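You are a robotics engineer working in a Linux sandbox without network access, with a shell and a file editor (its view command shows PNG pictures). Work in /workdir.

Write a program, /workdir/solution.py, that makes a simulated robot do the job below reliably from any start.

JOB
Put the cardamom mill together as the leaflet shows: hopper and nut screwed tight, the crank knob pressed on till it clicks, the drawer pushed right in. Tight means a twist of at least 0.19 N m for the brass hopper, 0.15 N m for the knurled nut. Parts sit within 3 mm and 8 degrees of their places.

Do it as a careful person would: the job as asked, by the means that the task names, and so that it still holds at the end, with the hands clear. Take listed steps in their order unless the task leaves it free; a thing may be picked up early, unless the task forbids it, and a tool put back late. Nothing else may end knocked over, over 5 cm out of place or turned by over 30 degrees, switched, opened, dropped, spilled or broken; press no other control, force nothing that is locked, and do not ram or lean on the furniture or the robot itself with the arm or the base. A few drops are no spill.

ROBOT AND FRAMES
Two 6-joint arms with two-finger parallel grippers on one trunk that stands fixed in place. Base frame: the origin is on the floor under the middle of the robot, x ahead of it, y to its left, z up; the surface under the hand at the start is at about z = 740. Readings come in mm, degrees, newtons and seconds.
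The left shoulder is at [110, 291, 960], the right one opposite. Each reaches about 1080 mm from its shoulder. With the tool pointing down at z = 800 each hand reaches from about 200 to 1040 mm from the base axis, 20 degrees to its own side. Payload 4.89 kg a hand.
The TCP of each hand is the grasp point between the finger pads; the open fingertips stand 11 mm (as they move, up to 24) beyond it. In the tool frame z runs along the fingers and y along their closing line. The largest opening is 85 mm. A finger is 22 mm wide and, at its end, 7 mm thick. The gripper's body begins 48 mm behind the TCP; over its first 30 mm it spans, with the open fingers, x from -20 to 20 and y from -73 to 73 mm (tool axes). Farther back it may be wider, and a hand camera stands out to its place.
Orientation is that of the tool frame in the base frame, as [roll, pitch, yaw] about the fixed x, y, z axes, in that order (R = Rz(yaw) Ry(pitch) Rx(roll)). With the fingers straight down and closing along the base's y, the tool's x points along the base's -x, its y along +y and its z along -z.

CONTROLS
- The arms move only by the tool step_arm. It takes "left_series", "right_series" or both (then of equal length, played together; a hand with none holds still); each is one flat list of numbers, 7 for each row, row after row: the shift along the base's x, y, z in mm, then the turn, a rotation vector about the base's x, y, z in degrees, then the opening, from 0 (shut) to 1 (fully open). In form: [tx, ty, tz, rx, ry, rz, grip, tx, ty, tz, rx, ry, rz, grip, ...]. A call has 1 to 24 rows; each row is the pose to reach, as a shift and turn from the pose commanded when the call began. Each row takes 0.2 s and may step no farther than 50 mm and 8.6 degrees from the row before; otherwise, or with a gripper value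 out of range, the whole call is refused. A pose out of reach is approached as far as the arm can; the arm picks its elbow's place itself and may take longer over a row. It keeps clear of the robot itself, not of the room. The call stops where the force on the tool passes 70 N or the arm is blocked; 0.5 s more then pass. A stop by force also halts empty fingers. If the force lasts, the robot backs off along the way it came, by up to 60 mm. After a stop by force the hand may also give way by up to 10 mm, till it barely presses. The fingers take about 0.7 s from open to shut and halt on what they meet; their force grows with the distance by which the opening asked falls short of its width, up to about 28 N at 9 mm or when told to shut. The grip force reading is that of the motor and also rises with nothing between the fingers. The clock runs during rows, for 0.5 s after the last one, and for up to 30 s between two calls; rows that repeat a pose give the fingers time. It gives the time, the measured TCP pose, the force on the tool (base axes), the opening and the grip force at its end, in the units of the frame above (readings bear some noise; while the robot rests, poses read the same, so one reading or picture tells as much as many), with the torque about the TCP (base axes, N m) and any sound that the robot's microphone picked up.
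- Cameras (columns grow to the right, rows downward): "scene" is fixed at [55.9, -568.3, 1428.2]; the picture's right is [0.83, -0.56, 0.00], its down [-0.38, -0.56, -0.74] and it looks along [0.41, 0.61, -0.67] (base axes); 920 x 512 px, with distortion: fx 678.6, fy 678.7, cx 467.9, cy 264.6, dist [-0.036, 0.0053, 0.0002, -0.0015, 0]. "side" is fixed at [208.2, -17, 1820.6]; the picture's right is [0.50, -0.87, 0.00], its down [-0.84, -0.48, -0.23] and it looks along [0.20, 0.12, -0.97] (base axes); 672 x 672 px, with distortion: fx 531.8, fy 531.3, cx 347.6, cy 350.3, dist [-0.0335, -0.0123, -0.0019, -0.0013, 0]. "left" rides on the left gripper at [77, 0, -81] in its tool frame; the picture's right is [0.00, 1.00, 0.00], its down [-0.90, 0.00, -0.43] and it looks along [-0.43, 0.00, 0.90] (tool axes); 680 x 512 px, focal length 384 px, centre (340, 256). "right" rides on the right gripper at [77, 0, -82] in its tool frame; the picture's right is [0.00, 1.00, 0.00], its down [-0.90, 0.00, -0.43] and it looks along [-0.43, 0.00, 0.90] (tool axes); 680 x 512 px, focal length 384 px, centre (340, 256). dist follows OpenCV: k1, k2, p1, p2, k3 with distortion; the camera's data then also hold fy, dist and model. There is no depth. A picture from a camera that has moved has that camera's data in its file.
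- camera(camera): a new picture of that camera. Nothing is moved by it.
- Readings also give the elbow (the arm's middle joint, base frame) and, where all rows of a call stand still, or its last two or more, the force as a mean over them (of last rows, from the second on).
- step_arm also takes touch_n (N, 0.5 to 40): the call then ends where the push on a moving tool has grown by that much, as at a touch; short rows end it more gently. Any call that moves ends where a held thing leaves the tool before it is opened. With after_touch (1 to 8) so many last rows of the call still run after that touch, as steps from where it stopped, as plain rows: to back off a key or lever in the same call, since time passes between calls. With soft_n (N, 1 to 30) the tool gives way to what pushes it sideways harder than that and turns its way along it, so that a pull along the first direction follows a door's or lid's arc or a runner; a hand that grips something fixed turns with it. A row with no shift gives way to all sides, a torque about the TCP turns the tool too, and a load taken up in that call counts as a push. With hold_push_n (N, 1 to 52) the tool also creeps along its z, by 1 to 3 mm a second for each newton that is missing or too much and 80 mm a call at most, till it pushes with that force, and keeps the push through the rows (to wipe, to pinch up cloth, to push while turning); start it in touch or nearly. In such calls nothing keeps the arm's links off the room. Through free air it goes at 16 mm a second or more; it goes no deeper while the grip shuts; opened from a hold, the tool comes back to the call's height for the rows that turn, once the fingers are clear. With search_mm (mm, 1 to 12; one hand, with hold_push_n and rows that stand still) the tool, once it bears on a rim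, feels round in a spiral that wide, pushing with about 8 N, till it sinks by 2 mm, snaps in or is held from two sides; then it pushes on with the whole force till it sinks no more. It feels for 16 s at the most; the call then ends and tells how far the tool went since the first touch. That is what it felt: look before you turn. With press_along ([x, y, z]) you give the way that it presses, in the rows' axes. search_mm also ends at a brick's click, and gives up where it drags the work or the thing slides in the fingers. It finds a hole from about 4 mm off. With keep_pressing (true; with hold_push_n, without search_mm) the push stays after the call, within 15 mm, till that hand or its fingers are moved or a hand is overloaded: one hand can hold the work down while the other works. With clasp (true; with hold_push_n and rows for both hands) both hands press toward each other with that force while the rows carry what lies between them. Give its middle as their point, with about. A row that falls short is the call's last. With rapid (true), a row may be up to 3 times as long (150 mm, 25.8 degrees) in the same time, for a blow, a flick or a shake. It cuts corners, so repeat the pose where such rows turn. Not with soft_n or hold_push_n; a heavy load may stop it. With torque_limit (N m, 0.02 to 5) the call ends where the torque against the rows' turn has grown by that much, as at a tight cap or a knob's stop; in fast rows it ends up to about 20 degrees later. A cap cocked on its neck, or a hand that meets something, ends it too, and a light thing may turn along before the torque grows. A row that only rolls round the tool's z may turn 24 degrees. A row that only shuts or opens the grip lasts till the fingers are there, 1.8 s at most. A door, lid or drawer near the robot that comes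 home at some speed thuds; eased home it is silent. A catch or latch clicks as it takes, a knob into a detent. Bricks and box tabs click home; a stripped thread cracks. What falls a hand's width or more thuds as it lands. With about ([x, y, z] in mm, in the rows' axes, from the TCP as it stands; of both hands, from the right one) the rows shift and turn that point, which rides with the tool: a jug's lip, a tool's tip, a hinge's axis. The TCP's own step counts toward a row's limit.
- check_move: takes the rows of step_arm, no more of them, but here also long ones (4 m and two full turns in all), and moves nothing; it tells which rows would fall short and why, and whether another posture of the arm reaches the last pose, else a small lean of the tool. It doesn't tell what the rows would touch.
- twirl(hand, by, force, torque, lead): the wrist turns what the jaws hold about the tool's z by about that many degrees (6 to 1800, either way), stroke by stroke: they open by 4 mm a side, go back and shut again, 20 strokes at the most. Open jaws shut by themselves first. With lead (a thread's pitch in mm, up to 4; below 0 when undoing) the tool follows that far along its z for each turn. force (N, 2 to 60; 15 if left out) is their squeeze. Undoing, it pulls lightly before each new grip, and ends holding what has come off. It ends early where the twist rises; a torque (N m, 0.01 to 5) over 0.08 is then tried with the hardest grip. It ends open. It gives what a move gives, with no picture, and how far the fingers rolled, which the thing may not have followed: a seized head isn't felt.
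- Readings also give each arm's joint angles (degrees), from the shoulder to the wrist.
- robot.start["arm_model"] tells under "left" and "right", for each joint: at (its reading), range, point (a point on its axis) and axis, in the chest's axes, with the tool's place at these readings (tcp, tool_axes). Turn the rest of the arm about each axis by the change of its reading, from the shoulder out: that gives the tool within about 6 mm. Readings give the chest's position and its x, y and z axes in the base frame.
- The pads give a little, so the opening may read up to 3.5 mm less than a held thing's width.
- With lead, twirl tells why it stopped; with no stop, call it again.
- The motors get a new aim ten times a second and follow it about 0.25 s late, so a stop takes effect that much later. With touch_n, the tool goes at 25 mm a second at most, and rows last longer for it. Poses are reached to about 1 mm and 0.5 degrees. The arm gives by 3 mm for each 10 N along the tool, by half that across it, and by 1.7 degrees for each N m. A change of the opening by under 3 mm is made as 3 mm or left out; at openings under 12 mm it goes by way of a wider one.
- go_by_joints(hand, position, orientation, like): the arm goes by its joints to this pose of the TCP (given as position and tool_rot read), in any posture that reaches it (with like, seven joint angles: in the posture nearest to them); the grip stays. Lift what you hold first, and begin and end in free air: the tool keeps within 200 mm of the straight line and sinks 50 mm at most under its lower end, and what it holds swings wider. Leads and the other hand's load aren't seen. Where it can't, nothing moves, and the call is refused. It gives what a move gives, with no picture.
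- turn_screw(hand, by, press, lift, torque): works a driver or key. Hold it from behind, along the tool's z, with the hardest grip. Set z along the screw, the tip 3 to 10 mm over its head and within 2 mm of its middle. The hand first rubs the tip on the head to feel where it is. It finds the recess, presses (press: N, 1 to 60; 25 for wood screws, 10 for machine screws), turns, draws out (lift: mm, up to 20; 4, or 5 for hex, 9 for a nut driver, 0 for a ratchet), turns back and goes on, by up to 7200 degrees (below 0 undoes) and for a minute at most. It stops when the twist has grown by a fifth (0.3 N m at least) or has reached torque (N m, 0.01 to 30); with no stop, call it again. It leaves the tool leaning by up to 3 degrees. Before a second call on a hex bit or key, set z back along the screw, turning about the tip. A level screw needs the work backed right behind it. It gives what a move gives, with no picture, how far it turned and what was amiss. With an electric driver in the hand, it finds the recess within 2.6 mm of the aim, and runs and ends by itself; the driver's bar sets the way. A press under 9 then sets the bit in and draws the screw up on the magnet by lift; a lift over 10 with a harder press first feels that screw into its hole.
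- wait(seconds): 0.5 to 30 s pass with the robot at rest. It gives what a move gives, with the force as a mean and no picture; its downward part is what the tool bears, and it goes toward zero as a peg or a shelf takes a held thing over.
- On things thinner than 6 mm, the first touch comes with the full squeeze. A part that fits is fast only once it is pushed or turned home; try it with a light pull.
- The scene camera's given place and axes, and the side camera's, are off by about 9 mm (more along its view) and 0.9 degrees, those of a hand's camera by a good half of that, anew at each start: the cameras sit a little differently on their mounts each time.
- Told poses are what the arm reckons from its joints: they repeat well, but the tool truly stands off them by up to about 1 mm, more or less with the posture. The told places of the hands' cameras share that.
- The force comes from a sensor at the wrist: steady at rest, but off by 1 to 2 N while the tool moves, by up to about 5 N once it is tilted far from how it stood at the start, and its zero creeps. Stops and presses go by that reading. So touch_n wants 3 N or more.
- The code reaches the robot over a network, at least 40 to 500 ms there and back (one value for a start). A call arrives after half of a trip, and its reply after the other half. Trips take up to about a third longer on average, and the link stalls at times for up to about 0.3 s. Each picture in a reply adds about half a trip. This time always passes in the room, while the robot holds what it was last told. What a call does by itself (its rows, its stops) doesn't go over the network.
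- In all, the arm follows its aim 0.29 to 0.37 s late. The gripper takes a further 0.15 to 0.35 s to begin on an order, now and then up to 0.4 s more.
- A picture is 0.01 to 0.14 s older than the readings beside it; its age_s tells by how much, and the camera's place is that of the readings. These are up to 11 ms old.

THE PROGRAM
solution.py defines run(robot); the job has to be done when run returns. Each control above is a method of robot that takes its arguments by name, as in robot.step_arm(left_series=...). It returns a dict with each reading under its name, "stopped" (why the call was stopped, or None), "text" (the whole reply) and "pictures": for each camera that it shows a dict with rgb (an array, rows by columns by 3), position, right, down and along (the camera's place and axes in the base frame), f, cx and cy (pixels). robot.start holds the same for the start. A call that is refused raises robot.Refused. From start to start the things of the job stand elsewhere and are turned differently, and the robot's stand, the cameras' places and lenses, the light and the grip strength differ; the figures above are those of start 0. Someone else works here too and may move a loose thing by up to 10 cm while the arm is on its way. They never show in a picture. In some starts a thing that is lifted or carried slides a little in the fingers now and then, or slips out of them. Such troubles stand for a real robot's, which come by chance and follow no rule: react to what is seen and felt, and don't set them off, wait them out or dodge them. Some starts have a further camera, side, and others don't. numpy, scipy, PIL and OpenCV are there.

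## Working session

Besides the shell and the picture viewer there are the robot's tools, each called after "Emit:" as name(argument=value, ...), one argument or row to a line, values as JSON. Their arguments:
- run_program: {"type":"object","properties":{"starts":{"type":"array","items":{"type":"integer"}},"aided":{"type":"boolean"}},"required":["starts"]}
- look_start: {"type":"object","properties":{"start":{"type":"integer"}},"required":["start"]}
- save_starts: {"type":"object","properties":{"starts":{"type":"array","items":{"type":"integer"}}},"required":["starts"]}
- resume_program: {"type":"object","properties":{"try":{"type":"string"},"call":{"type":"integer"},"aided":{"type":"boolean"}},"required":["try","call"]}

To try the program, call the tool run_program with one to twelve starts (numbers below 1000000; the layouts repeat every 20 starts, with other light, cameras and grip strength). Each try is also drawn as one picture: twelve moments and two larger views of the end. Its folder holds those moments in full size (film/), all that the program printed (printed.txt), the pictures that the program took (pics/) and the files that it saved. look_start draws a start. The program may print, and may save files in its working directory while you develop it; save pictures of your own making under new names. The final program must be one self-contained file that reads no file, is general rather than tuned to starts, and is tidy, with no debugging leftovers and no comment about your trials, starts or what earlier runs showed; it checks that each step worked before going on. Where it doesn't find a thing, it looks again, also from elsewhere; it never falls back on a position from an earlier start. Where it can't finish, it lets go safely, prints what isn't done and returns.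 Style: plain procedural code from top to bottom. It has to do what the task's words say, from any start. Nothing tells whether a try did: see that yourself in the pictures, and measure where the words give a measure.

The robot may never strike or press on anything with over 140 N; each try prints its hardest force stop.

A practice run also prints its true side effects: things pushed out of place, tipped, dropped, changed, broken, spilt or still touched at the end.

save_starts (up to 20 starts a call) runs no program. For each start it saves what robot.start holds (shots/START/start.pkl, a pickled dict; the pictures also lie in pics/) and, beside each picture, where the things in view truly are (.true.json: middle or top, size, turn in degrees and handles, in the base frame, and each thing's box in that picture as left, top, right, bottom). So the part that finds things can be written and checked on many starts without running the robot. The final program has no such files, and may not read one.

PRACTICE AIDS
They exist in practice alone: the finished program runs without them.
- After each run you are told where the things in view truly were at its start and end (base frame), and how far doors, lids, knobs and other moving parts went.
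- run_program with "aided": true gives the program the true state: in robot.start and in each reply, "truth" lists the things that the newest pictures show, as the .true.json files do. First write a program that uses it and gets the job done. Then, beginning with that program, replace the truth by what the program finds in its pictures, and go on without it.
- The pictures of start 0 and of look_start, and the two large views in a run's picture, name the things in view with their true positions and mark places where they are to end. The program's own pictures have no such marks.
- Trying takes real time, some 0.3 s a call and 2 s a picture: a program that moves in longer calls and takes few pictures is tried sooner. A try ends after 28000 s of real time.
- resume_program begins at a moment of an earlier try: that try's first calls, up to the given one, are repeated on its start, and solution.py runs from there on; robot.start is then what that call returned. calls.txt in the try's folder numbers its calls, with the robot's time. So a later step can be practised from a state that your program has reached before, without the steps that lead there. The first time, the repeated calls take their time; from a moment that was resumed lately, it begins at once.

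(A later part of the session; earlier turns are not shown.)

```bash
cd /workdir; ls; wc -l src/*; ls runs | tail -15
```

```text
bad1.pkl
bad2.pkl
bad3.pkl
bad7.pkl
build.py
cal.py
cal20.pkl
cal20b.pkl
chk.py
ck_cone.pkl
ck_crank.pkl
ck_crank_down.pkl
ck_drawer.pkl
ck_drawer2.pkl
ck_fork.pkl
ck_hopper_on.pkl
ck_knob.pkl
ck_lid.pkl
ck_nut.pkl
ck_nut_on.pkl
ck_ring.pkl
ck_shaft.pkl
dev.py
devhooks.py
dims.py
doc.txt
droptest.py
ed.py
geo.py
lib0.py
m0.py
mont.py
mount0.pkl
o0.txt
o1.txt
o2.txt
p31.py
p32.py
p33.py
p34.py
p35.py
p36.py
p37.py
p38.py
p39.py
p40.py
p41.py
p42.py
p43.py
p44.py
p45.py
p46.py
p47.py
p48.py
p49.py
p50.py
p51.py
p52.py
p53.py
p54.py
p55.py
p56.py
pics
places0.pkl
places1.pkl
places10.pkl
places11.pkl
places12.pkl
places13.pkl
places14.pkl
places15.pkl
places16.pkl
places17.pkl
places18.pkl
places19.pkl
places2.pkl
places3.pkl
places4.pkl
places5.pkl
places6.pkl
places7.pkl
places8.pkl
places9.pkl
runs
shots
show.py
solution.py
src
src_027
src_028
src_030
src_032
src_033
src_034
src_035
src_036
src_038
src_old
start0
sumlog.py
t1.py
t10.py
t11.py
t11b.py
t12.py
t13.py
t14.py
t15.py
t16.py
t17.py
t18.py
t19.py
t2.py
t20.py
t21.py
t22.py
t23.py
t24.py
t25.py
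t26.py
t27.py
t28.py
t29.py
t3.py
t30.py
t31.py
t32.py
t33.py
t34.py
t35.py
t36.py
t37.py
t38.py
t39.py
t4.py
t40.py
t41.py
t42.py
t5.py
t6.py
t7.py
t8.py
t9.py
tru.py
v
x0.py
x1.py
x10.py
x11.py
x12.py
x13.py
x2.py
x3.py
x4.py
x5.py
x6.py
x7.py
x8.py
x9.py
y1.py
   61 src/a_geom.py
  126 src/b_shape.py
   37 src/c_models.py
  117 src/d_fit.py
  140 src/e_arm.py
   85 src/f_cal.py
  285 src/g_find.py
  220 src/h_plan.py
  847 src/i_job.py
 1918 total
038_start225
038_start226
038_start227
038_start228
038_start229
039_start230
039_start231
039_start232
039_start233
039_start234
039_start235
039_start236
039_start237
039_start238
039_start239
```

```bash
cd /workdir; cat src/i_job*
```

```text
# ---------------------------------------------------------------- looking round

SURVEY = ((450, 240, 0, 25), (680, 240, 0, 25), (750, 130, 0, 0), (500, 40, -20, 0), (520, 140, 90, 0), (560, 380, -90, 0))


def note(name, pose):
    """Notes a thing's pose. What is mounted goes with the cabinet."""
    places[name] = pose
    if name in mounted:
        mounted[name] = inv(places["cabinet"]) @ pose
    if name == "cabinet":
        state["facing"] = pose[:3, 1]
        places.update({part: pose @ at for part, at in mounted.items()})


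def views_ahead():
    """Views of the back of the table."""
    views = []
    for y in (160, 70, -20):
        move("left", pointing([740, y, 1070], 0, -15))
        views.append(look("left"))
    return views


def survey():
    """Looks over the whole table, from a little elsewhere each time, and finds what is not where it was."""
    stage('survey')  # DEV
    views, aside = [], np.sin(2.4 * state["surveys"])
    state["surveys"] += 1
    for hand in HANDS:
        use(hand)
        park(hand)
        set_grip(hand, 85)
        for x, y, yaw, lean in SURVEY:
            move(hand, pointing([x, (y + 30 * aside) * SIDE[hand], 1045], (yaw + 12 * aside) * SIDE[hand], lean))
            views.append(look(hand))
        if hand not in state["grey"]:
            calibrate(hand, views[-len(SURVEY):])
    for name in [name for name in places if name in LOOKS and name not in mounted]:
        near = seeing(views, places[name], SHAPES[name])
        pose, score = fit(SHAPES[name], places[name], near, (1, 1, 1, 2, 2, 2), others=neighbours(name, places[name]))
        log('still', name, '%.2f' % score, '%.1f' % unlikeness(name, pose, near))  # DEV
        if score < 0.38 or norm((pose - places[name])[:2, 3]) > 3 or name in HOLDS and unlikeness(name, pose, near) > 3.5:
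            for gone in [name, *mounted] if name == "cabinet" else [name]:
                del places[gone]
    layer = edge_layers(views, state["first"][0])
    for name in LOOKS:
        if name not in places and name not in mounted:
            feet = [0] if name in FURNITURE else [0, 10, 18] + [76, 152] * (state["surveys"] > 2)
            pose = search(name, views, layer, np.add(feet, TABLE))
            if pose is not None:
                # From afar the cabinet looks much the same both ways round, and a shove doesn't turn it that far.
                reverse = name == "cabinet" and pose[:3, 1] @ state["facing"] < 0
                note(name, pose @ turn(Z, 180 * reverse))
        if name == FURNITURE[-1] and "leaflet" not in places:
            find_leaflet(room_points(views + views_ahead()))
    breadth = max([600] + [abs(places[name][1, 3]) + 390 for name in FURNITURE if name in places])
    if state["surveys"] == 1:
        state["first"] = views, dict(places)
    state.update(views=views, doubt="cabinet" not in places, breadth=breadth)


def need(name):
    """Makes sure that it is known where the cabinet and this thing are."""
    if state["doubt"] or name not in places:
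        survey()
    if state["doubt"] or name not in places:
        raise Trouble(f"the {'cabinet' if state['doubt'] else name} isn't found")


def study(hand, anchor):
    """Two views, from left and right, of what the hand would hold at the anchor."""
    set_grip(hand, 85)
    views = []
    for side in (1, -1):
        options = [[shift(0, 0, up - spare) @ anchor @ shift(x, side * y, -70) for spare in (0, 5)]
                   for up in (0, 20, 45, 90) for y in (45, 20) for x in (-40, -10, 20)]
        _, poses = easiest(options, range(0, 86, 17), places, [hand])  # the fingers may go on to any opening there
        if poses:
            travel(hand, poses[0])
            views.append(look(hand))
    if not views:
        state["barred"].append((hand, anchor))
        raise Trouble("there is no room to look from")
    return views


def refit_cabinet(views):
    """Follows the cabinet, which may have slid or turned a little, if the views show it."""
    pose = places["cabinet"]
    options = dict(slack=(1.5, 1.5, 0.15, 0.02, 0.02, 1), others=neighbours("cabinet", pose))
    if sum(len(visible_edges(SHAPES["cabinet"], pose, view, options["others"])[0]) for view in views) < 120:
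        log('cabinet out of sight')  # DEV
        return
    best = fit(SHAPES["cabinet"], pose, views, **options)
    if best[1] < 0.55:
        poses = [pose @ shift(4 * x, 4 * y) @ turn(Z, angle) for angle in range(-28, 12, 4) for x, y, _ in SIDEWAYS[:5]]
        best = max(best, scan("cabinet", poses, views, **options), key=lambda result: result[1])
    log('cabinet', ps(best[0]), '%.2f' % best[1], 'moved', (inv(pose) @ best[0])[:3, 3])  # DEV
    if best[1] < 0.38:
        state["doubt"] = True
        raise Trouble("the cabinet isn't where it was")
    note("cabinet", best[0])


def refit_held(hand, view):
    """Finds how the part lies in the fingers, where it may have slid down."""
    name, held = state["held"][hand]
    own, pads = [dict(view, camera=state["mount"][hand])], apply(inv(held), Z * 15)
    pose, score = fit(SHAPES[name], held, own, (1.5, 0.7, 0.4, 1, 2, 3), pivot=pads)
    drops = range(0, 32 if score < 0.48 or name == "shaft" else 8, 4)
    rolls = {"shaft": (0, 30, -30), "cone burr": (0, 18, -18)}.get(name, (0,))
    down = unit(view["tool"][2, :3] * [-1, 0, -1])
    slides = [frame(Z * 15 + down * drop + np.cross(Y, down) * aside) @ turn(Y, angle) @ frame(Z * -15) @ held @ turn(Z, roll)
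              for drop, aside, angle, roll in itertools.product(drops, (-4, 0, 4), range(-12, 13, 6), rolls)]
    slid, better = scan(name, slides, own, slack=(2, 0.5, 2, 2, 5, 5), pivot=pads)
    log('held', name, *(f"| {(p - held)[:3, 3]} {rotvec(p[:3, :3] @ held[:3, :3].T)} {s:.2f}" for p, s in ((pose, score), (slid, better))))  # DEV
    pose, score = (slid, better) if better > score + 0.08 else (pose, score)
    if max(score, better) < 0.38:
        raise Trouble(f"the {name} lies amiss in the fingers")
    state["held"][hand] = name, pose


def find_shaft(views):
    """The shaft as it leans in its play. Its turn is noted."""
    upright = places["shaft"]
    options = dict(slack=(0.2, 0.2, 0.3, 2, 2, 3), pivot=Z * 10, others=neighbours("shaft", upright))
    leans = np.linspace(-1.6, 1.6, 5)
    poses = [upright @ frame(Z * 10, rot([a, b, 0])) @ shift(0, 0, -10) for a in leans for b in leans]
    pose, score = scan("shaft", poses, views, **options)
    if "crank" not in mounted:
        spun, better = scan("shaft", [pose @ turn(Z, angle) for angle in range(-90, 90, 10)], views, **options)
        log('spin', ps(pose), '%.2f' % score, ps(spun), '%.2f' % better)  # DEV
        pose, score = (spun, better) if better > score + 0.04 else (pose, score)
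        note("shaft", frame(upright[:3, 3], rot(Z * heading(pose[:3, 0]))))
    log('shaft tip', apply(inv(places["cabinet"]) @ pose, Z * 129.5), '%.1f %.2f' % (heading(pose[:3, 0]), score))  # DEV
    return pose if score > 0.25 else upright


def find_crank(views, sweep=12):
    """Notes how the crank points: drooping on the shaft, or, once the nut is on, leaning with it."""
    level = frame(apply(places["cabinet"], Z * (SEATS["crank"] + 0.3)), rot(Z * heading(places["crank"][:3, 0])))
    if "nut" in state["fast"]:
        droops, options = [np.eye(4), shift(2.5) @ turn(Y, 1.5)], dict(slack=(0.2, 0.2, 0.2, 0.5, 0.5, 4), pivot=Z * -94)
    else:
        droops = [np.eye(4), shift(2.5) @ turn(Y, 4), shift(2.5) @ turn(Y, 8), shift(0, 2.5), shift(0, -2.5)]
        options = dict(slack=(2, 2, 0.7, 2, 3, 4), pivot=Z * 6)
    poses = [level @ turn(Z, angle) @ droop for angle in range(-sweep, sweep + 1, 3) for droop in droops]
    others = neighbours("crank", level)
    kept = scan("crank", [places["crank"]], views, slack=(0.7, 0.7, 0.5, 0.4, 0.4, 1), others=others)
    swept = scan("crank", poses, views, others=others, **options)
    pose, score = swept if swept[1] > kept[1] + 0.04 else kept
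    log('kept/swept', *(f"| {apply(inv(places['cabinet']) @ p, [70, 0, 23.5])} {s:.2f}" for p, s in (kept, swept)))  # DEV
    log('crank', ps(inv(places["cabinet"]) @ pose), 'heading %.1f %.2f' % (heading(pose[:3, 0]), score))  # DEV
    if score < 0.4 and sweep < 180:
        find_crank(views, 180)
    elif score > 0.3:
        note("crank", pose)
        if "knob" in mounted:
            note("knob", pose @ KNOB)


# ---------------------------------------------------------------- taking parts up and setting them down

# Heights over the cabinet's foot: where each part's underside ends up, and where its key (hexagon or square) first meets.
SEATS = {"shaft": 56, "cone burr": 76, "ring burr": 76, "hopper": 76, "bearing ring": 127.8, "lid": 141.8,
         "crank": 159.6, "washer": 171.4, "nut": 175.5, "knob": 165.3, "drawer": 12}
KEYS = {"cone burr": 160, "crank": 171}
# How far above its seat a part stops until it is screwed or pressed home.
SHORT = {"hopper": 10, "nut": 6.3, "knob": 4}
THREADED = ("hopper", "nut")
# How much higher it may seem to stop and yet be past all that could catch it.
LEEWAY = {"shaft": 9, "lid": 8, "crank": 6, "washer": 5, "nut": 1.7, "knob": 7}
# While the nut is screwed on, the crank points to the left hand, which steadies it.
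CRANK_HEADING = 90
KNOB = shift(70, 0, 5.7)
# The drawer in front of its opening, started in it, and right in.
LANE, SHUT = (shift(0, -94, 14), shift(0, -52, 14)), shift(0, -5.7, 12)


def seats(name):
    """The poses in which the part may go onto the mill."""
    cabinet = places["cabinet"]
    if name == "drawer":
        return [cabinet @ LANE[1]]
    point = (places["crank"] @ KNOB)[:3, 3] if name == "knob" else apply(cabinet, Z * SEATS[name])
    shaft = heading(places["shaft"][:3, 0]) if "shaft" in mounted else CRANK_HEADING
    slots = heading(cabinet[:3, 0]) + np.array([0, 180])
    yaws = {"shaft": CRANK_HEADING + np.arange(0, 360, 90), "cone burr": shaft + np.arange(0, 360, 60),
            "ring burr": slots, "bearing ring": slots, "crank": [CRANK_HEADING + wrap(shaft - CRANK_HEADING, 90)]}
    return [frame(point, rot(Z * yaw)) for yaw in yaws.get(name, range(0, 360, 30))]


def entry(name, seat):
    """The height at which the part first meets the mill on its way down."""
    return seat[2, 3] + {"shaft": 20, "knob": 18}.get(name, 185.7 - SEATS[name])


def hover(name, seat, grip):
    """A tool pose short of the seat, from which the camera sees both the part and where it goes."""
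    if name == "drawer":
        return seat @ inv(LANE[1]) @ LANE[0] @ shift(0, -4, 25) @ grip
    pose = shift(0, 0, entry(name, seat) + (32 if name == "shaft" else 14) - seat[2, 3]) @ seat @ grip
    aside = HOLDS[name][0][0] / 2 + 8 + 20 * norm(pose[:2, 2])
    return frame((16 * pose[:3, 1] - aside * unit(pose[:3, 0] * [1, 1, 0])) * [1, 1, 0]) @ pose


def fall(name, pose, width, maps):
    """How far above its seat the part has to be let go for the hand, which would end at this pose, to stay clear."""
    return max(0.0, 0.5 - clearance(shift(0, 0, SHORT.get(name, 0) / 2) @ pose, width, maps))


def routes_to_mill(name, pose):
    options = seats(name)

    def goals(hand, grip, maps):
        for seat in options:
            drop = fall(name, seat @ grip["pose"], grip["width"], maps)
            if drop <= MOST_FALL.get(name, 0):
                poses = [shift(0, 0, drop + SHORT.get(name, 0) / 2) @ seat @ grip["pose"], hover(name, seat, grip["pose"])]
                roll = to_numbers(hand, poses[0])[5] if name in THREADED else 80
                cost = strain(hand, poses, [grip["width"]], maps)
                yield cost + 4 * drop / MOST_FALL.get(name, 1) + ((roll - 80) / 60) ** 2, seat
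    return routes(name, pose, grips(name, pose, MOST_LEAN.get(name, 20), 2), goals, ["right"] if name == "nut" else HANDS)


def detours(name, pose, rest, most_lean, onward):
    """Routes that set the part down at this tilt so that there is a route onward, the easiest in all first."""
    tried, found = [], []
    for cost, hand, grip, goal in routes(name, pose, grips(name, pose, most_lean), resting(name, rest, pose[:3, 3])):
        mark = np.r_[goal[:3, 3] / 60, goal[:3, 2 if name in ROUND else 0] / 0.6]
        if all(norm(mark - other) > 1 for other in tried):
            tried.append(mark)
            found += [(cost + route[0], hand, grip, goal) for route in onward(goal)[:1]]
            if len(tried) == 12 or found and found[-1][0] < cost + 4:
                break
    return sorted(found, key=lambda route: route[0])


def choose_route(name):
    """Hand, grip and goal for the part, and whether that goal is on the mill or only a better place to take it from.
    None if there is no way."""
    def stand_up(pose):
        return detours(name, pose, 0, 70, lambda goal: routes_to_mill(name, goal))

    pose = places[name]
    if name not in LYING and 45 < tilt(pose) < 135:
        return None
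    direct = routes_to_mill(name, pose)
    found = direct or stand_up(pose)
    if not found and name in LYING and tilt(pose) > 45:
        found = detours(name, pose, LYING[name], 180, lambda goal: routes_to_mill(name, goal) or stand_up(goal))
    return (*found[0][1:], bool(direct)) if found else None


def levelled(name, pose):
    middle = SHAPES[name]["middle"]
    return frame(apply(pose, middle), rot(Z * heading(pose[:3, 0]))) @ frame(-middle)


def confirm(name, views, first):
    """Refits a loose part to close views, or gives it up as not being there."""
    model, pose = SHAPES[name], places.pop(name)
    options = dict(slack=(4, 4, 3, 10, 10, 10), others=neighbours(name, pose))
    if first:
        starts = [pose, levelled(name, pose)] if tilt(pose) < 30 else [pose]
        gap = gap_under(name, starts[-1])
        if 2 < abs(gap) < 9:
            starts.append(shift(0, 0, -gap) @ starts[-1])
        pose = scan(name, [shift(4 * x, 4 * y) @ start for start in starts for x, y, _ in SIDEWAYS], views, **options)[0]
        pose, score = fit_turns(name, pose, views, **options)
    else:
        pose = fit(model, pose, views, spreads=(1.5, 1, 0.8, 0.8), **options)[0]
        score = fit(model, pose, views[-1:], (0.5, 0.5, 0.5, 1, 1, 1), (1, 0.8), options["others"])[1]
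    log('close', name, ps(pose), '%.2f' % score, 'unlike %.1f' % unlikeness(name, pose, views))  # DEV
    if score < 0.36:
        raise Trouble(f"the {name} isn't where it was")
    places[name] = levelled(name, pose) if name in ROUND and tilt(pose) < 6 else pose


def take(hand, name, grip, views):
    width = grip["width"]
    set_grip(hand, grip["wide"])
    travel(hand, places[name] @ grip["pose"] @ BACK)
    confirm(name, views + [look(hand)], False)
    pose = places.pop(name)
    goal = pose @ grip["pose"]
    if name == "washer":  # it is so thin that the fingertips have to go right down to what it lies on
        goal = goal @ shift(0, 0, max(0, grip["pose"][2, 3] + 1 - finger_reach(width)))
    if feel(hand, goal, step=5, touch=6):
        log('touched', (inv(goal) @ tool(hand))[:3, 3])  # DEV
        move(hand, state["aim"][hand] @ shift(0, 0, -2))
< truncated lines 293-526 >
...elif name == "shaft":
        starts = [find_shaft(views)]
    elif name in ("washer", "nut"):
        starts = [shift(2 * x, 2 * y) @ seat for x, y, _ in SIDEWAYS[:5]]
    poses = [frame(way * far) @ start for start in starts for far in np.arange(0, most, 3.5)]
    pose, score = scan(name, poses, views, slack=slack, others=neighbours(name, pose))
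    far = (pose - seat)[:3, 3] @ way
    log('inspect', name, ps(inv(cabinet) @ pose), 'far %.1f score %.2f' % (far, score))  # DEV
    seated = far < {"crank": 4.5, "washer": 4.5, "drawer": 2.2}.get(name, 3)
    seen = score > 0.38 and (name not in MARKS or marks_shown(name, pose, views) > 0.25)
    upside_down = name in THREADED and name not in state["fast"] and far < -2
    if not seen or upside_down or not (seated or name in (*SHORT, "drawer")):
        del mounted[name], places[name]
        if seen:
            note(name, pose)
        raise Trouble(f"the {name} isn't on its seat")
    if name != "shaft":
        note(name, pose)
    return seated


def steady_crank():
    """Sets the left hand's fingers loosely on both sides of the crank, so that the shaft can't turn along."""
    def fork():
        crank = places["crank"]
        for lean in (60, 52, 45):
            pose = pointing(apply(crank, [62, 0, 4]), heading(crank[:3, 0]), lean) @ shift(0, 0, -23)
            if easiest([[pose, pose @ BACK]], [45], all_but("crank"), ["left"])[0]:
                return pose
        raise Trouble("the left hand can't get to the crank")

    set_grip("left", 45)
    travel("left", fork() @ BACK)
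    find_crank([look("left")])
    feel("left", fork(), step=5, touch=6)
    set_grip("left", 18)


def upright_grips(point, turns=(0,)):
    """Options (see easiest) for a hand to stand straight over the point and to turn there."""
    return [[pointing(point, yaw + angle) for angle in turns] for yaw in range(0, 360, 20)]


def grip_on_mill(options, width, things, hands=HANDS):
    """Takes hold at the first pose of the easiest option. Gives the hand and that option."""
    hand, poses = easiest(options, [width, width + SPARE], things, hands)
    use(hand)
    set_grip(hand, width + SPARE)
    travel(hand, shift(0, 0, 40) @ poses[0])
    before = places["cabinet"]
    refit_cabinet([look(hand)])
    poses = [places["cabinet"] @ inv(before) @ pose for pose in poses]
    if not feel(hand, poses[0], step=5, touch=7) or norm((tool(hand) - poses[0])[:3, 3]) < 3:
        set_grip(hand, 0)
    log('grip on mill', hand, opening(hand), (inv(poses[0]) @ tool(hand))[:3, 3], force(hand))  # DEV
    if abs(opening(hand) - width) > 5:
        set_grip(hand, width + SPARE)
        state["doubt"] = True
        raise Trouble("the grip on the mill failed")
    return hand, poses


def tighten(name):
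    """Screws the hopper or the nut down. If no hand holds it, one takes it."""
    stage(name + ' tighten')  # DEV
    hand, (width, _, heights, _) = state["hand"], HOLDS[name][0]
    if hand in state["held"]:
        axis = frame((tool(hand) @ state["held"].pop(hand)[1])[:3, 3])
    else:
        options = upright_grips(apply(places[name], Z * (heights[0] + finger_reach(width))), (0, -80, -160))
        hand = grip_on_mill(options, width, all_but(name), HANDS if name == "hopper" else ["right"])[0]
        axis = frame(tool(hand)[:3, 3])
    if name == "nut":
        steady_crank()
    start = state["aim"][hand]
    angles = np.arange(7.5, np.clip(to_numbers(hand, start)[5] + 100, 16, 181), 7.5)
    play(hand, [axis @ turn(Z, -angle) @ inv(axis) @ start for angle in angles], hold_push_n=5, torque_limit=0.12)
    squeeze, torque, lead = (30, 0.27, 4) if name == "hopper" else (20, 0.22, 1)
    for _ in range(2 if name == "hopper" else 6):
        upright = pointing([*axis[:2, 3], tool(hand)[2, 3]], heading(-tool(hand)[:3, 0]))
        if norm((upright - tool(hand))[:3, 3]) > 1.2 or tilt(tool(hand)) < 178.5:
            set_grip(hand, width + 8)
            move(hand, upright)
        stopped = call("twirl", hand=hand, by=720, force=squeeze, torque=torque, lead=lead)["stopped"]
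        state["aim"][hand], state["grip"][hand] = tool(hand), opening(hand)
        log('twirl', (inv(places["cabinet"]) @ tool(hand))[:3, 3], to_numbers(hand, tool(hand))[3:], stopped, state["now"]["text"].splitlines()[-3:-1])  # DEV
        if stopped:
            break
    slipped = re.search(r"at about ([\d.]+) N m", stopped or "")
    if "torque" in (stopped or "") or slipped and float(slipped[1]) > torque - 0.04:
        state["fast"].add(name)
    set_grip(hand, width + SPARE)
    if name == "nut":
        set_grip("left", 45)
        move("left", state["aim"]["left"] @ BACK)
        park("left")


def press_knob():
    """Presses the knob down with the shut fingertips until it clicks."""
    stage('knob press')  # DEV
    hand, poses = easiest(upright_grips(apply(places["knob"], Z * (48 + finger_reach(0)))), [0], places)
    use(hand)
    if opening(hand) > 3:
        travel(hand, shift(0, 0, 30) @ poses[0])
    set_grip(hand, 0)
    travel(hand, poses[0])
    rest = force(hand)[2]
    feel(hand, shift(0, 0, -22) @ poses[0], touch=4)
    for _ in range(16):
        if "knob" in state["fast"] or force(hand)[2] - rest > 52:
            break
        play(hand, [shift(0, 0, -2.5) @ state["aim"][hand]] * 3)
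    log('pressed', force(hand))  # DEV
    move(hand, poses[0], step=20)


def pushes(cabinet, out):
    """Options (see easiest) for the shut fingers to push the drawer home from this far out."""
    options = []
    for lean in (10, 20, 0, 30):
        for sign in (-1, 1):
            yaw = heading(-sign * cabinet[:3, 1])
            options.append([pointing(apply(cabinet, [0, y, 25]), yaw, sign * lean) @ shift(0, 0, -finger_reach(0))
                            for y in (-out - 76, -72)])
    return options


def push_drawer():
    """Pushes the drawer in by its knob until it stops."""
    stage('drawer push')  # DEV
    cabinet = places["cabinet"]
    hand, poses = easiest(pushes(cabinet, -(inv(cabinet) @ places["drawer"])[1, 3]), [0], all_but("drawer"))
    use(hand)
    travel(hand, shift(0, 0, 60) @ poses[0])
    set_grip(hand, 0)
    if not feel(hand, poses[0], step=5, touch=5):
        feel(hand, poses[1], touch=7)
    log('pushed', apply(inv(cabinet) @ tool(hand), Z * 24), force(hand))  # DEV
    move(hand, frame(cabinet[:3, 1] * -15) @ state["aim"][hand], step=10)
    move(hand, shift(0, 0, 50) @ state["aim"][hand])
    note("drawer", cabinet @ SHUT)


def fit_part(name):
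    """Puts the part on, makes it fast, and checks that it sits where it belongs."""
    need("cabinet")
    if name not in mounted:
        put_on(name)
    if name not in THREADED and state["held"]:
        release(state["hand"])
    for _ in range(3):
        if name in THREADED and name not in state["fast"]:
            tighten(name)
        elif name == "knob" and name not in state["fast"]:
            press_knob()
        elif name == "drawer":
            push_drawer()
        seated = inspect(name)
        if seated and (name in state["fast"] or name not in SHORT):
            return
        if name != "knob":
            state["fast"].discard(name)
    if not seated:
        if name in SHORT and name not in state["fast"] and mounted[name][2, 3] > SEATS[name] + SHORT[name] - 1.5:
            del mounted[name]  # it never took, so it is put on anew
        raise Trouble(f"the {name} won't go home")


def guide(options, width, things):
    """Takes hold at the first pose of the easiest option, goes through its other poses and lets go."""
    hand, poses = grip_on_mill(options, width, things)
    if len(poses) > 1:
        move(hand, *poses[1:], step=8, degrees=5)
    set_grip(hand, width + SPARE)


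def view_crank():
    """Looks from above at the cabinet, the crank and its knob."""
    hand, poses = easiest(upright_grips(apply(places["cabinet"] @ mounted["crank"], [30, 0, 55])), [0], {})
    use(hand)
    views = study(hand, poses[0])
    refit_cabinet(views)
    find_crank(views)
    note("knob", scan("knob", [places["knob"]], views, slack=(1, 1, 1, 1, 1, 5))[0])


def point_crank():
    """Turns the crank by its nut to point as the leaflet shows, and trues it up by its knob."""
    stage('crank turn')  # DEV
    need("cabinet")
    level = shift(0, 0, SEATS["crank"])
    for allowed in (1.3, 1.3, 1.4, 1.7, 2.2, 3.5):
        view_crank()
        cabinet = places["cabinet"]
        angle, miss = -heading(mounted["knob"][:3, 3]), (mounted["knob"] - KNOB)[:2, 3]
        log('crank off by %.1f' % angle, miss)  # DEV
        if norm(miss * [0.6, 1]) < allowed:
            return
        # The crank's weight leans the shaft in its play, so the hand sets it a little the other way.
        point = apply(cabinet @ level @ KNOB, [-1.5, 0, 20 + finger_reach(28)])
        by_knob = [[pointing(point, heading(cabinet[:2, :2] @ miss) + side)] for side in (90, -90)]
        if norm(miss) < 7 and easiest(by_knob, [28, 28 + SPARE], all_but("knob"))[0]:
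            guide(by_knob, 28, all_but("knob"))
        else:
            point = apply(cabinet, [-1, 0, SEATS["nut"] + 5 + finger_reach(25.6)])
            guide(upright_grips(point, (0, angle / 2, angle)), 25.6, all_but("nut"))
        note("crank", places["cabinet"] @ level)
        note("knob", places["crank"] @ KNOB)
    raise Trouble("the crank won't stay as it should")


def lane_is_free(cabinet):
    """Whether, with the cabinet standing so and the mill on it, a hand can slide the drawer in and push it home."""
    things, start = {**all_but(*HOLDS), "cabinet": cabinet, "hopper": cabinet @ shift(0, 0, 94)}, cabinet @ LANE[0]
    slides = [[start @ grip["pose"], cabinet @ LANE[1] @ grip["pose"]] for grip in grips("drawer", start, 40, 1)]
    return (above(room(all_but(*HOLDS, "cabinet"))[2], apply(start, SHAPES["drawer"]["corners"])).min() > 1
            and easiest(slides, [56], things)[0] and easiest(pushes(cabinet, 52), [0], things)[0])


def place_for_cabinet():
    """The least change of the cabinet's pose that leaves the drawer a way in; None if it needs none, or none helps."""
    cabinet, heights = places["cabinet"], room(all_but("cabinet"))[8]
    if lane_is_free(cabinet):
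        return None
    changes = sorted(itertools.product((0, 20, 40), range(-96, 97, 12)), key=lambda change: change[0] + change[1] ** 2 / 12)
    for back, angle in changes[1:]:
        steps = [cabinet @ shift(0, back * part) @ turn(Z, angle * part) for part in (0.3, 0.65, 1)]
        if min(above(heights, apply(step, SHAPES["cabinet"]["corners"])).min() for step in steps) > -3:
            if lane_is_free(steps[-1]) and lane_is_free(steps[-1] @ shift(0, -4)):
                return steps[-1]
    return None


def ready_cabinet():
    """Finds the cabinet and its front, and shifts it a little if the drawer would have no way in."""
    for _ in range(3):
        need("cabinet")
        stage('cabinet')  # DEV
        views = []
        for front in (places["cabinet"], places["cabinet"] @ turn(Z, 180)):
            options = [[pointing(apply(front, [0, -out, up]), heading(front[:3, 1]) + angle)]
                       for out, up in ((110, 150), (60, 170), (0, 200)) for angle in (0, -25, 25)]
            hand, poses = easiest(options, [85], places)
            if hand:
                use(hand)
                set_grip(hand, 85)
                travel(hand, poses[0])
                views.append(look(hand))
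        refit_cabinet(views)
        cabinet = fit_turns("cabinet", places["cabinet"], views + state["views"], slack=(1, 1, 1, 0.02, 0.02, 1))[0]
        cabinet = fit(SHAPES["cabinet"], cabinet, views, (1, 1, 1, 0.02, 0.02, 1))[0]
        log('cabinet', ps(cabinet))  # DEV
        note("cabinet", cabinet)
        goal = place_for_cabinet()
        if goal is None:
            return
        log('shift cabinet by', ps(inv(cabinet) @ goal))  # DEV
        collar = [pointing(Z * (78 + finger_reach(48.6)), yaw) for yaw in (0, 180, 30, 210, -30, 150)]
        way = cabinet, shift(0, 0, 4) @ cabinet, shift(0, 0, 4) @ goal, goal
        guide([[pose @ grip for pose in way] for grip in collar], 48.6, all_but("cabinet"))
        note("cabinet", goal)
        state["views"] = []


# ---------------------------------------------------------------- the job

def start_afresh(robot):
    """Sets up the record of the robot, with nothing known of the table yet."""
    places.clear()
    mounted.clear()
    state.update(
        robot=robot,
        now=dict(robot.start),                       # the newest readings
        hand="right",                                # the hand at work
        grip=dict.fromkeys(HANDS, 85.0),             # the opening asked of each hand
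        held={},                                     # what a hand holds, and its pose in the tool's frame
        mount=dict.fromkeys(HANDS, NOMINAL_MOUNT),   # each camera's pose in the tool's frame
        grey={},                                     # the table's colour in each camera
        surveys=0,                                   # how often the table has been looked over
        first=([], {}),                              # the views and places from the first time
        facing=np.zeros(3),                          # the cabinet's y, as it was last seen
        doubt=True,                                  # whether it has to be looked over now
        barred=[],                                   # poses that a hand couldn't get to
        stuck=set(),                                 # parts for which no grip was found
        fast=set(),                                  # parts that were felt to be tight or heard to click
    )
    state["aim"] = {hand: tool(hand) for hand in HANDS}


def run(robot):
    start_afresh(robot)
    steps = ["cabinet", *list(SEATS)[:-1], "crank's direction", "drawer", "last check of the crank"]
    steps = dev_steps(steps)  # DEV
    failures = 0
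    while steps and failures < 12:
        try:
            if failures:
                let_go()
            if steps[0] == "cabinet":
                ready_cabinet()
            elif steps[0] in SEATS:
                fit_part(steps[0])
            else:
                point_crank()
            steps, failures = steps[1:], 0
            dev_done(steps)  # DEV
        except Exception as trouble:
            print(f"{steps[0]}: {trouble}")
            state["doubt"] |= not isinstance(trouble, Trouble)
            dev_trace(trouble)  # DEV
            log('TROUBLE', steps[0], trouble)  # DEV
            failures += 0.2 if isinstance(trouble, OutOfReach) else 1
            failures += dev_fail()  # DEV
    for _ in range(3):
        try:
            let_go()
            break
        except Exception as trouble:
            print(f"letting go: {trouble}")
    steps += [f"{name} made fast" for name in SHORT if name not in state["fast"] and name not in steps]
    print("Not done: " + ", ".join(steps) if steps else "The mill is put together.")
```

```bash
cd /workdir; sed -n 285,530p src/i_job.py
```

```text
    confirm(name, views + [look(hand)], False)
    pose = places.pop(name)
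    goal = pose @ grip["pose"]
    if name == "washer":  # it is so thin that the fingertips have to go right down to what it lies on
        goal = goal @ shift(0, 0, max(0, grip["pose"][2, 3] + 1 - finger_reach(width)))
    if feel(hand, goal, step=5, touch=6):
        log('touched', (inv(goal) @ tool(hand))[:3, 3])  # DEV
        move(hand, state["aim"][hand] @ shift(0, 0, -2))
    arrived = norm((tool(hand) - goal)[:3, 3]) < 4.5
    if arrived:
        set_grip(hand, 0)
    log('gripped', name, opening(hand), 'off', (inv(goal) @ tool(hand))[:3, 3], 'F', force(hand))  # DEV
    if not arrived or abs(opening(hand) - width) > min(7.5, width / 2):
        set_grip(hand, opening(hand) + SPARE / 2)
        move(hand, state["aim"][hand] @ BACK)
        raise Trouble(f"the grip on the {name} failed")
    state["held"][hand] = name, inv(tool(hand)) @ pose
    state["taken"] = grip, pose
    move(hand, shift(0, 0, 25) @ state["aim"][hand], step=10)


def release(hand):
    """Opens the fingers; gives the pose in which the part was let go."""
    name, held = state["held"].pop(hand)
    pose = tool(hand) @ held
    set_grip(hand, opening(hand) + SPARE)
    return pose


def set_down(hand, goal):
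    name, held = state["held"][hand]
    travel(hand, shift(0, 0, 35) @ goal @ inv(held))
    feel(hand, shift(0, 0, -3) @ goal @ inv(held), touch=4)
    places[name] = release(hand)
    move(hand, state["aim"][hand] @ BACK)


def nudges(name):
    """Options (see easiest) for the shut fingertips to push a loose part a little way toward a free spot.
    A drawer on its side, or a disc on its rim, they push over onto its bottom."""
    pose, heights = places[name], height_map(all_but(name))
    corners, middle = apply(pose, SHAPES[name]["corners"]), apply(pose, SHAPES[name]["middle"])
    low, high = corners[:, 2].min(), corners[:, 2].max()
    tipping = abs(pose[2, 0]) > 0.7 if name == "drawer" else name in DISCS and 70 < tilt(pose) < 110
    if tipping:
        yaws, levels = [heading(-pose[:3, 2]) + angle for angle in (0, 180)[:1 + (name in ALIKE_OVER)]], [high - 8]
    else:
        yaws = [heading(spot - middle) + aside for aside in (0, 20, -20, 40, -40) for spot in free_spots(name, middle)]
        yaws += [heading(places[thing][:3, 0]) + side for thing in FURNITURE if thing in places for side in range(0, 360, 90)]
        levels = [level for level in (low + 2.5, low + 12) if level < high - 1]
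    for yaw, level, angle in itertools.product(yaws, levels, (0, 180, 90, 270)):
        way, (along, across, _) = rot(Z * yaw) @ X, ((corners - middle) @ rot(Z * yaw)).T
        touch = np.r_[middle[:2], level + finger_reach(0)] + way * along[abs(across) < 11].min(initial=0)
        if tipping or min(above(heights, corners + way * far).min() for far in (15, 30, 45)) > -3:
            yield [pointing(touch + way * far, yaw + angle) for far in (-19, 5, 30)]


def nudge(name):
    """Pushes a part that no hand can take, if there is room for that."""
    stage(name + ' nudge')  # DEV
    hand, poses = easiest(list(nudges(name)), [0], all_but(name))
    if hand:
        use(hand)
        set_grip(hand, 0)
        travel(hand, shift(0, 0, 40) @ poses[0])
        feel(hand, *poses, step=5, touch=6)
        log('nudged', (tool(hand) - poses[-1])[:3, 3], force(hand))  # DEV
        move(hand, shift(0, 0, 40) @ state["aim"][hand])


def fetch(name):
    """Takes the part in a grip that suits the mill, setting it down another way first if need be. Gives hand and seat."""
    for _ in range(4):
        need(name)
        stage(name + ' pick')  # DEV
        route = choose_route(name)
        if route:
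            use(route[0])
            views = study(route[0], places[name] @ route[1]["pose"])
            confirm(name, views, True)
            route = choose_route(name)
        if not route:
            # The first time it may only have been seen wrongly, so it is just looked for anew.
            if name in state["stuck"]:
                nudge(name)
            state["stuck"].add(name)
            del places[name]
            raise Trouble(f"there is no way to take the {name} as it lies")
        hand, grip, goal, direct = route
        log('route', name, hand, direct, 'pick', to_numbers(hand, places[name] @ grip['pose']), 'place', to_numbers(hand, goal @ grip['pose']), grip['cost'])  # DEV
        use(hand)
        take(hand, name, grip, views)
        if direct:
            return hand, goal
        set_down(hand, goal)
    raise Trouble(f"the {name} won't lie so that it can be mounted")


def let_go():
    """Sets down what a hand holds, on a free spot or else where it came from, and takes the hands out of the way."""
    for hand in HANDS[::-1]:
        if hand in state["held"]:
            name, (grip, origin) = state["held"][hand][0], state["taken"]
            goals = [goal for rest in (0, LYING.get(name, 0))
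                     for goal in resting(name, rest, origin[:3, 3])(hand, grip, room(places))]
            cost, goal = min(goals, key=lambda goal: goal[0], default=(np.inf, None))
            set_down(hand, goal if cost < np.inf else origin)
        elif opening(hand) > state["grip"][hand] + 3:
            set_grip(hand, opening(hand) + SPARE)
        park(hand)


# ---------------------------------------------------------------- putting parts on

SIDEWAYS = [(0, 0, 0), (1, 0, 0), (-1, 0, 0), (0, 1, 0), (0, -1, 0), (1, 1, 0), (-1, -1, 0), (1, -1, 0), (-1, 1, 0)]
TWISTS = [(0, 0, angle) for angle in (6, -6, 12, -12, 19, -19, 26)] + SIDEWAYS[1:5]


def lower(hand, name, seat, mouth, spread):
    """Lowers the held part from over the mouth to its seat, trying to the sides where it sticks.
    Tells whether it got there."""
    grip, top = inv(state["held"][hand][1]), entry(name, seat)
    drop = min(fall(name, seat @ grip, state["taken"][0]["width"], room(places)), MOST_FALL.get(name, 0))
    goal = seat[2, 3] + SHORT.get(name, 0) + drop
    floor, enough = goal if drop else goal - 4, goal + LEEWAY.get(name, 3)

    def at(height, offset):
        way = np.clip((top - 6 - height) / 15, 0, 1)
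        return frame([*(mouth + way * (seat[:2, 3] - mouth) + offset[:2]), height], rot(Z * offset[2]) @ seat[:3, :3]) @ grip

    def sink(height, offset):
        """Goes down to a touch, and on from there for as long as the part gives way."""
        for touch in (3, 6, 6, 6):
            feel(hand, *(at(z, offset) for z in np.arange(height - 1, floor, -2.4)), at(floor, offset), touch=touch)
            before, height = height, (tool(hand) @ inv(grip))[2, 3]
            log('peck', name, offset, touch, 'z %.1f' % (height - places["cabinet"][2, 3]), 'goal %.1f' % (goal - places["cabinet"][2, 3]), 'F', force(hand), 'lat', (tool(hand) - at(height, offset))[:2, 3])  # DEV
            if height < min(enough, goal + 3) or touch > 3 and height > before - 0.8:
                break
            offset = offset + (tool(hand) - at(height, offset))[:3, 3] * [1, 1, 0]
        return height

    level, base, offset, tries = top, np.zeros(3), np.zeros(3), [*np.multiply(SIDEWAYS, spread), (0, 0, 0)]
    own_weight = load(hand) if name in THREADED else None
    while tries:
        last, offset = offset, base + tries.pop(0)
        move(hand, at(level + 8, last), at(level + 8, offset), at(level + 3, offset), step=10)
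        reached = sink(level + 1, offset)
        too_deep = name == "nut" and reached < goal - 2.3  # as it goes when it is upside down
        if reached < enough and not too_deep:
            return True
        if name in THREADED:  # if its thread has caught all the same, the mill comes up with it
            move(hand, at(reached + 4, offset), step=10)
            if load(hand) > own_weight + 1.2:
                log('caught', own_weight, force(hand))  # DEV
                sink(reached + 3, offset)
                return True
        if too_deep:
            break
        if reached < level - 3:
            keyed = abs(reached - places["cabinet"][2, 3] - KEYS.get(name, 0)) < 3
            level, base, tries = reached, offset, [*(TWISTS if keyed else SIDEWAYS[1:]), (0, 0, 0)]
    if reached < min(top - 20, seat[2, 3] + MOST_FALL.get(name, 0)):
        return True
    move(hand, at(level + 8, offset), at(top + 14, offset), step=10)
    return False


def slide_in(hand, spread):
    """Starts the held drawer into its opening. Tells whether it went in."""
    cabinet, grip = places["cabinet"], inv(state["held"][hand][1])
    for x, z, _ in SIDEWAYS[:7]:
        start, end = (cabinet @ shift(x * spread, 0, z) @ place @ grip for place in LANE)
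        move(hand, shift(0, 0, 4) @ start, start, step=10)
        feel(hand, end, touch=6)
        reached = (inv(cabinet) @ tool(hand) @ inv(grip))[:3, 3]
        log('slide', reached, 'F', force(hand))  # DEV
        if reached[1] > -64:
            return True
        move(hand, start, step=10)
    return False


def put_on(name):
    """Brings the part to the mill and lowers or slides it into place; the hand still holds it then."""
    hand, seat = fetch(name)
    stage(name + ' put')  # DEV
    for spread in (1, 2, 1.5):
        travel(hand, hover(name, seat, inv(state["held"][hand][1])))
        views = [look(hand)]
        refit_held(hand, views[0])
        if name == "knob":
            find_crank(views)
        else:
            refit_cabinet(views)
        if name not in ("shaft", "knob", "drawer"):
            shaft = find_shaft(views)
        seat = max(seats(name), key=lambda other: other[:3, 0] @ seat[:3, 0])
        if name == "shaft":  # it may have rolled in the fingers, and any turn will do
            seat[:3, :3] = rot(Z * heading((tool(hand) @ state["held"][hand][1])[:3, 0]))
        planned, grip = state["taken"][0], inv(state["held"][hand][1])
        if norm((grip - planned["pose"])[:3, 3]) > 5:
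            if fall(name, seat @ grip, planned["width"], room(places)) > MOST_FALL.get(name, 0) + 3:
                raise Trouble(f"the {name} has slid so that the fingers are in the way")
        if name == "knob":
            mouth = apply(places["crank"], [70, 0, 23.5])[:2]
        elif name in ("shaft", "hopper", "drawer"):
            mouth = seat[:2, 3].copy()
        else:
            mouth = apply(shaft, Z * 129.5)[:2]
        if name in ("crank", "washer", "nut"):
            seat[:2, 3] = apply(shaft, Z * (SEATS[name] - SEATS["shaft"]))[:2]
        state["fast"].discard(name)
        went = slide_in(hand, spread) if name == "drawer" else lower(hand, name, seat, mouth, spread)
        if went:
            pose = tool(hand) @ state["held"][hand][1]
            places[name] = frame((pose if name == "drawer" else seat)[:3, 3], rot(Z * heading(pose[:3, 0])))
            mounted[name] = inv(places["cabinet"]) @ places[name]
            return
    state["doubt"] = True
    raise Trouble(f"the {name} won't go on")


def view_mill():
    """Looks from both sides at where the hand has just worked."""
    views = study(state["hand"], state["aim"][state["hand"]])
    refit_cabinet(views)
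    return views


def inspect(name):
    """Tells whether the part on the mill is on its seat. If it has to be taken again, it no longer counts as mounted."""
    stage(name + ' inspect')  # DEV
    views = view_mill()
    if name in ("crank", "nut", "knob"):
        find_crank(views)
    cabinet, pose = places["cabinet"], places[name]
    seat, way = frame([*pose[:2, 3], cabinet[2, 3] + SEATS[name]], pose[:3, :3]), Z
    starts, most, slack = [seat], entry(name, seat) - seat[2, 3] + 3, (1, 1, 2, 2, 2, 5)
    if name == "drawer":
        seat, way = cabinet @ SHUT, -cabinet[:3, 1]
        starts, most, slack = [seat], 64, (2, 2, 0.5, 1, 1, 2)
    elif name == "shaft":
        starts = [find_shaft(views)]
    elif name in ("washer", "nut"):
        starts = [shift(2 * x, 2 * y) @ seat for x, y, _ in SIDEWAYS[:5]]
    poses = [frame(way * far) @ start for start in starts for far in np.arange(0, most, 3.5)]
```

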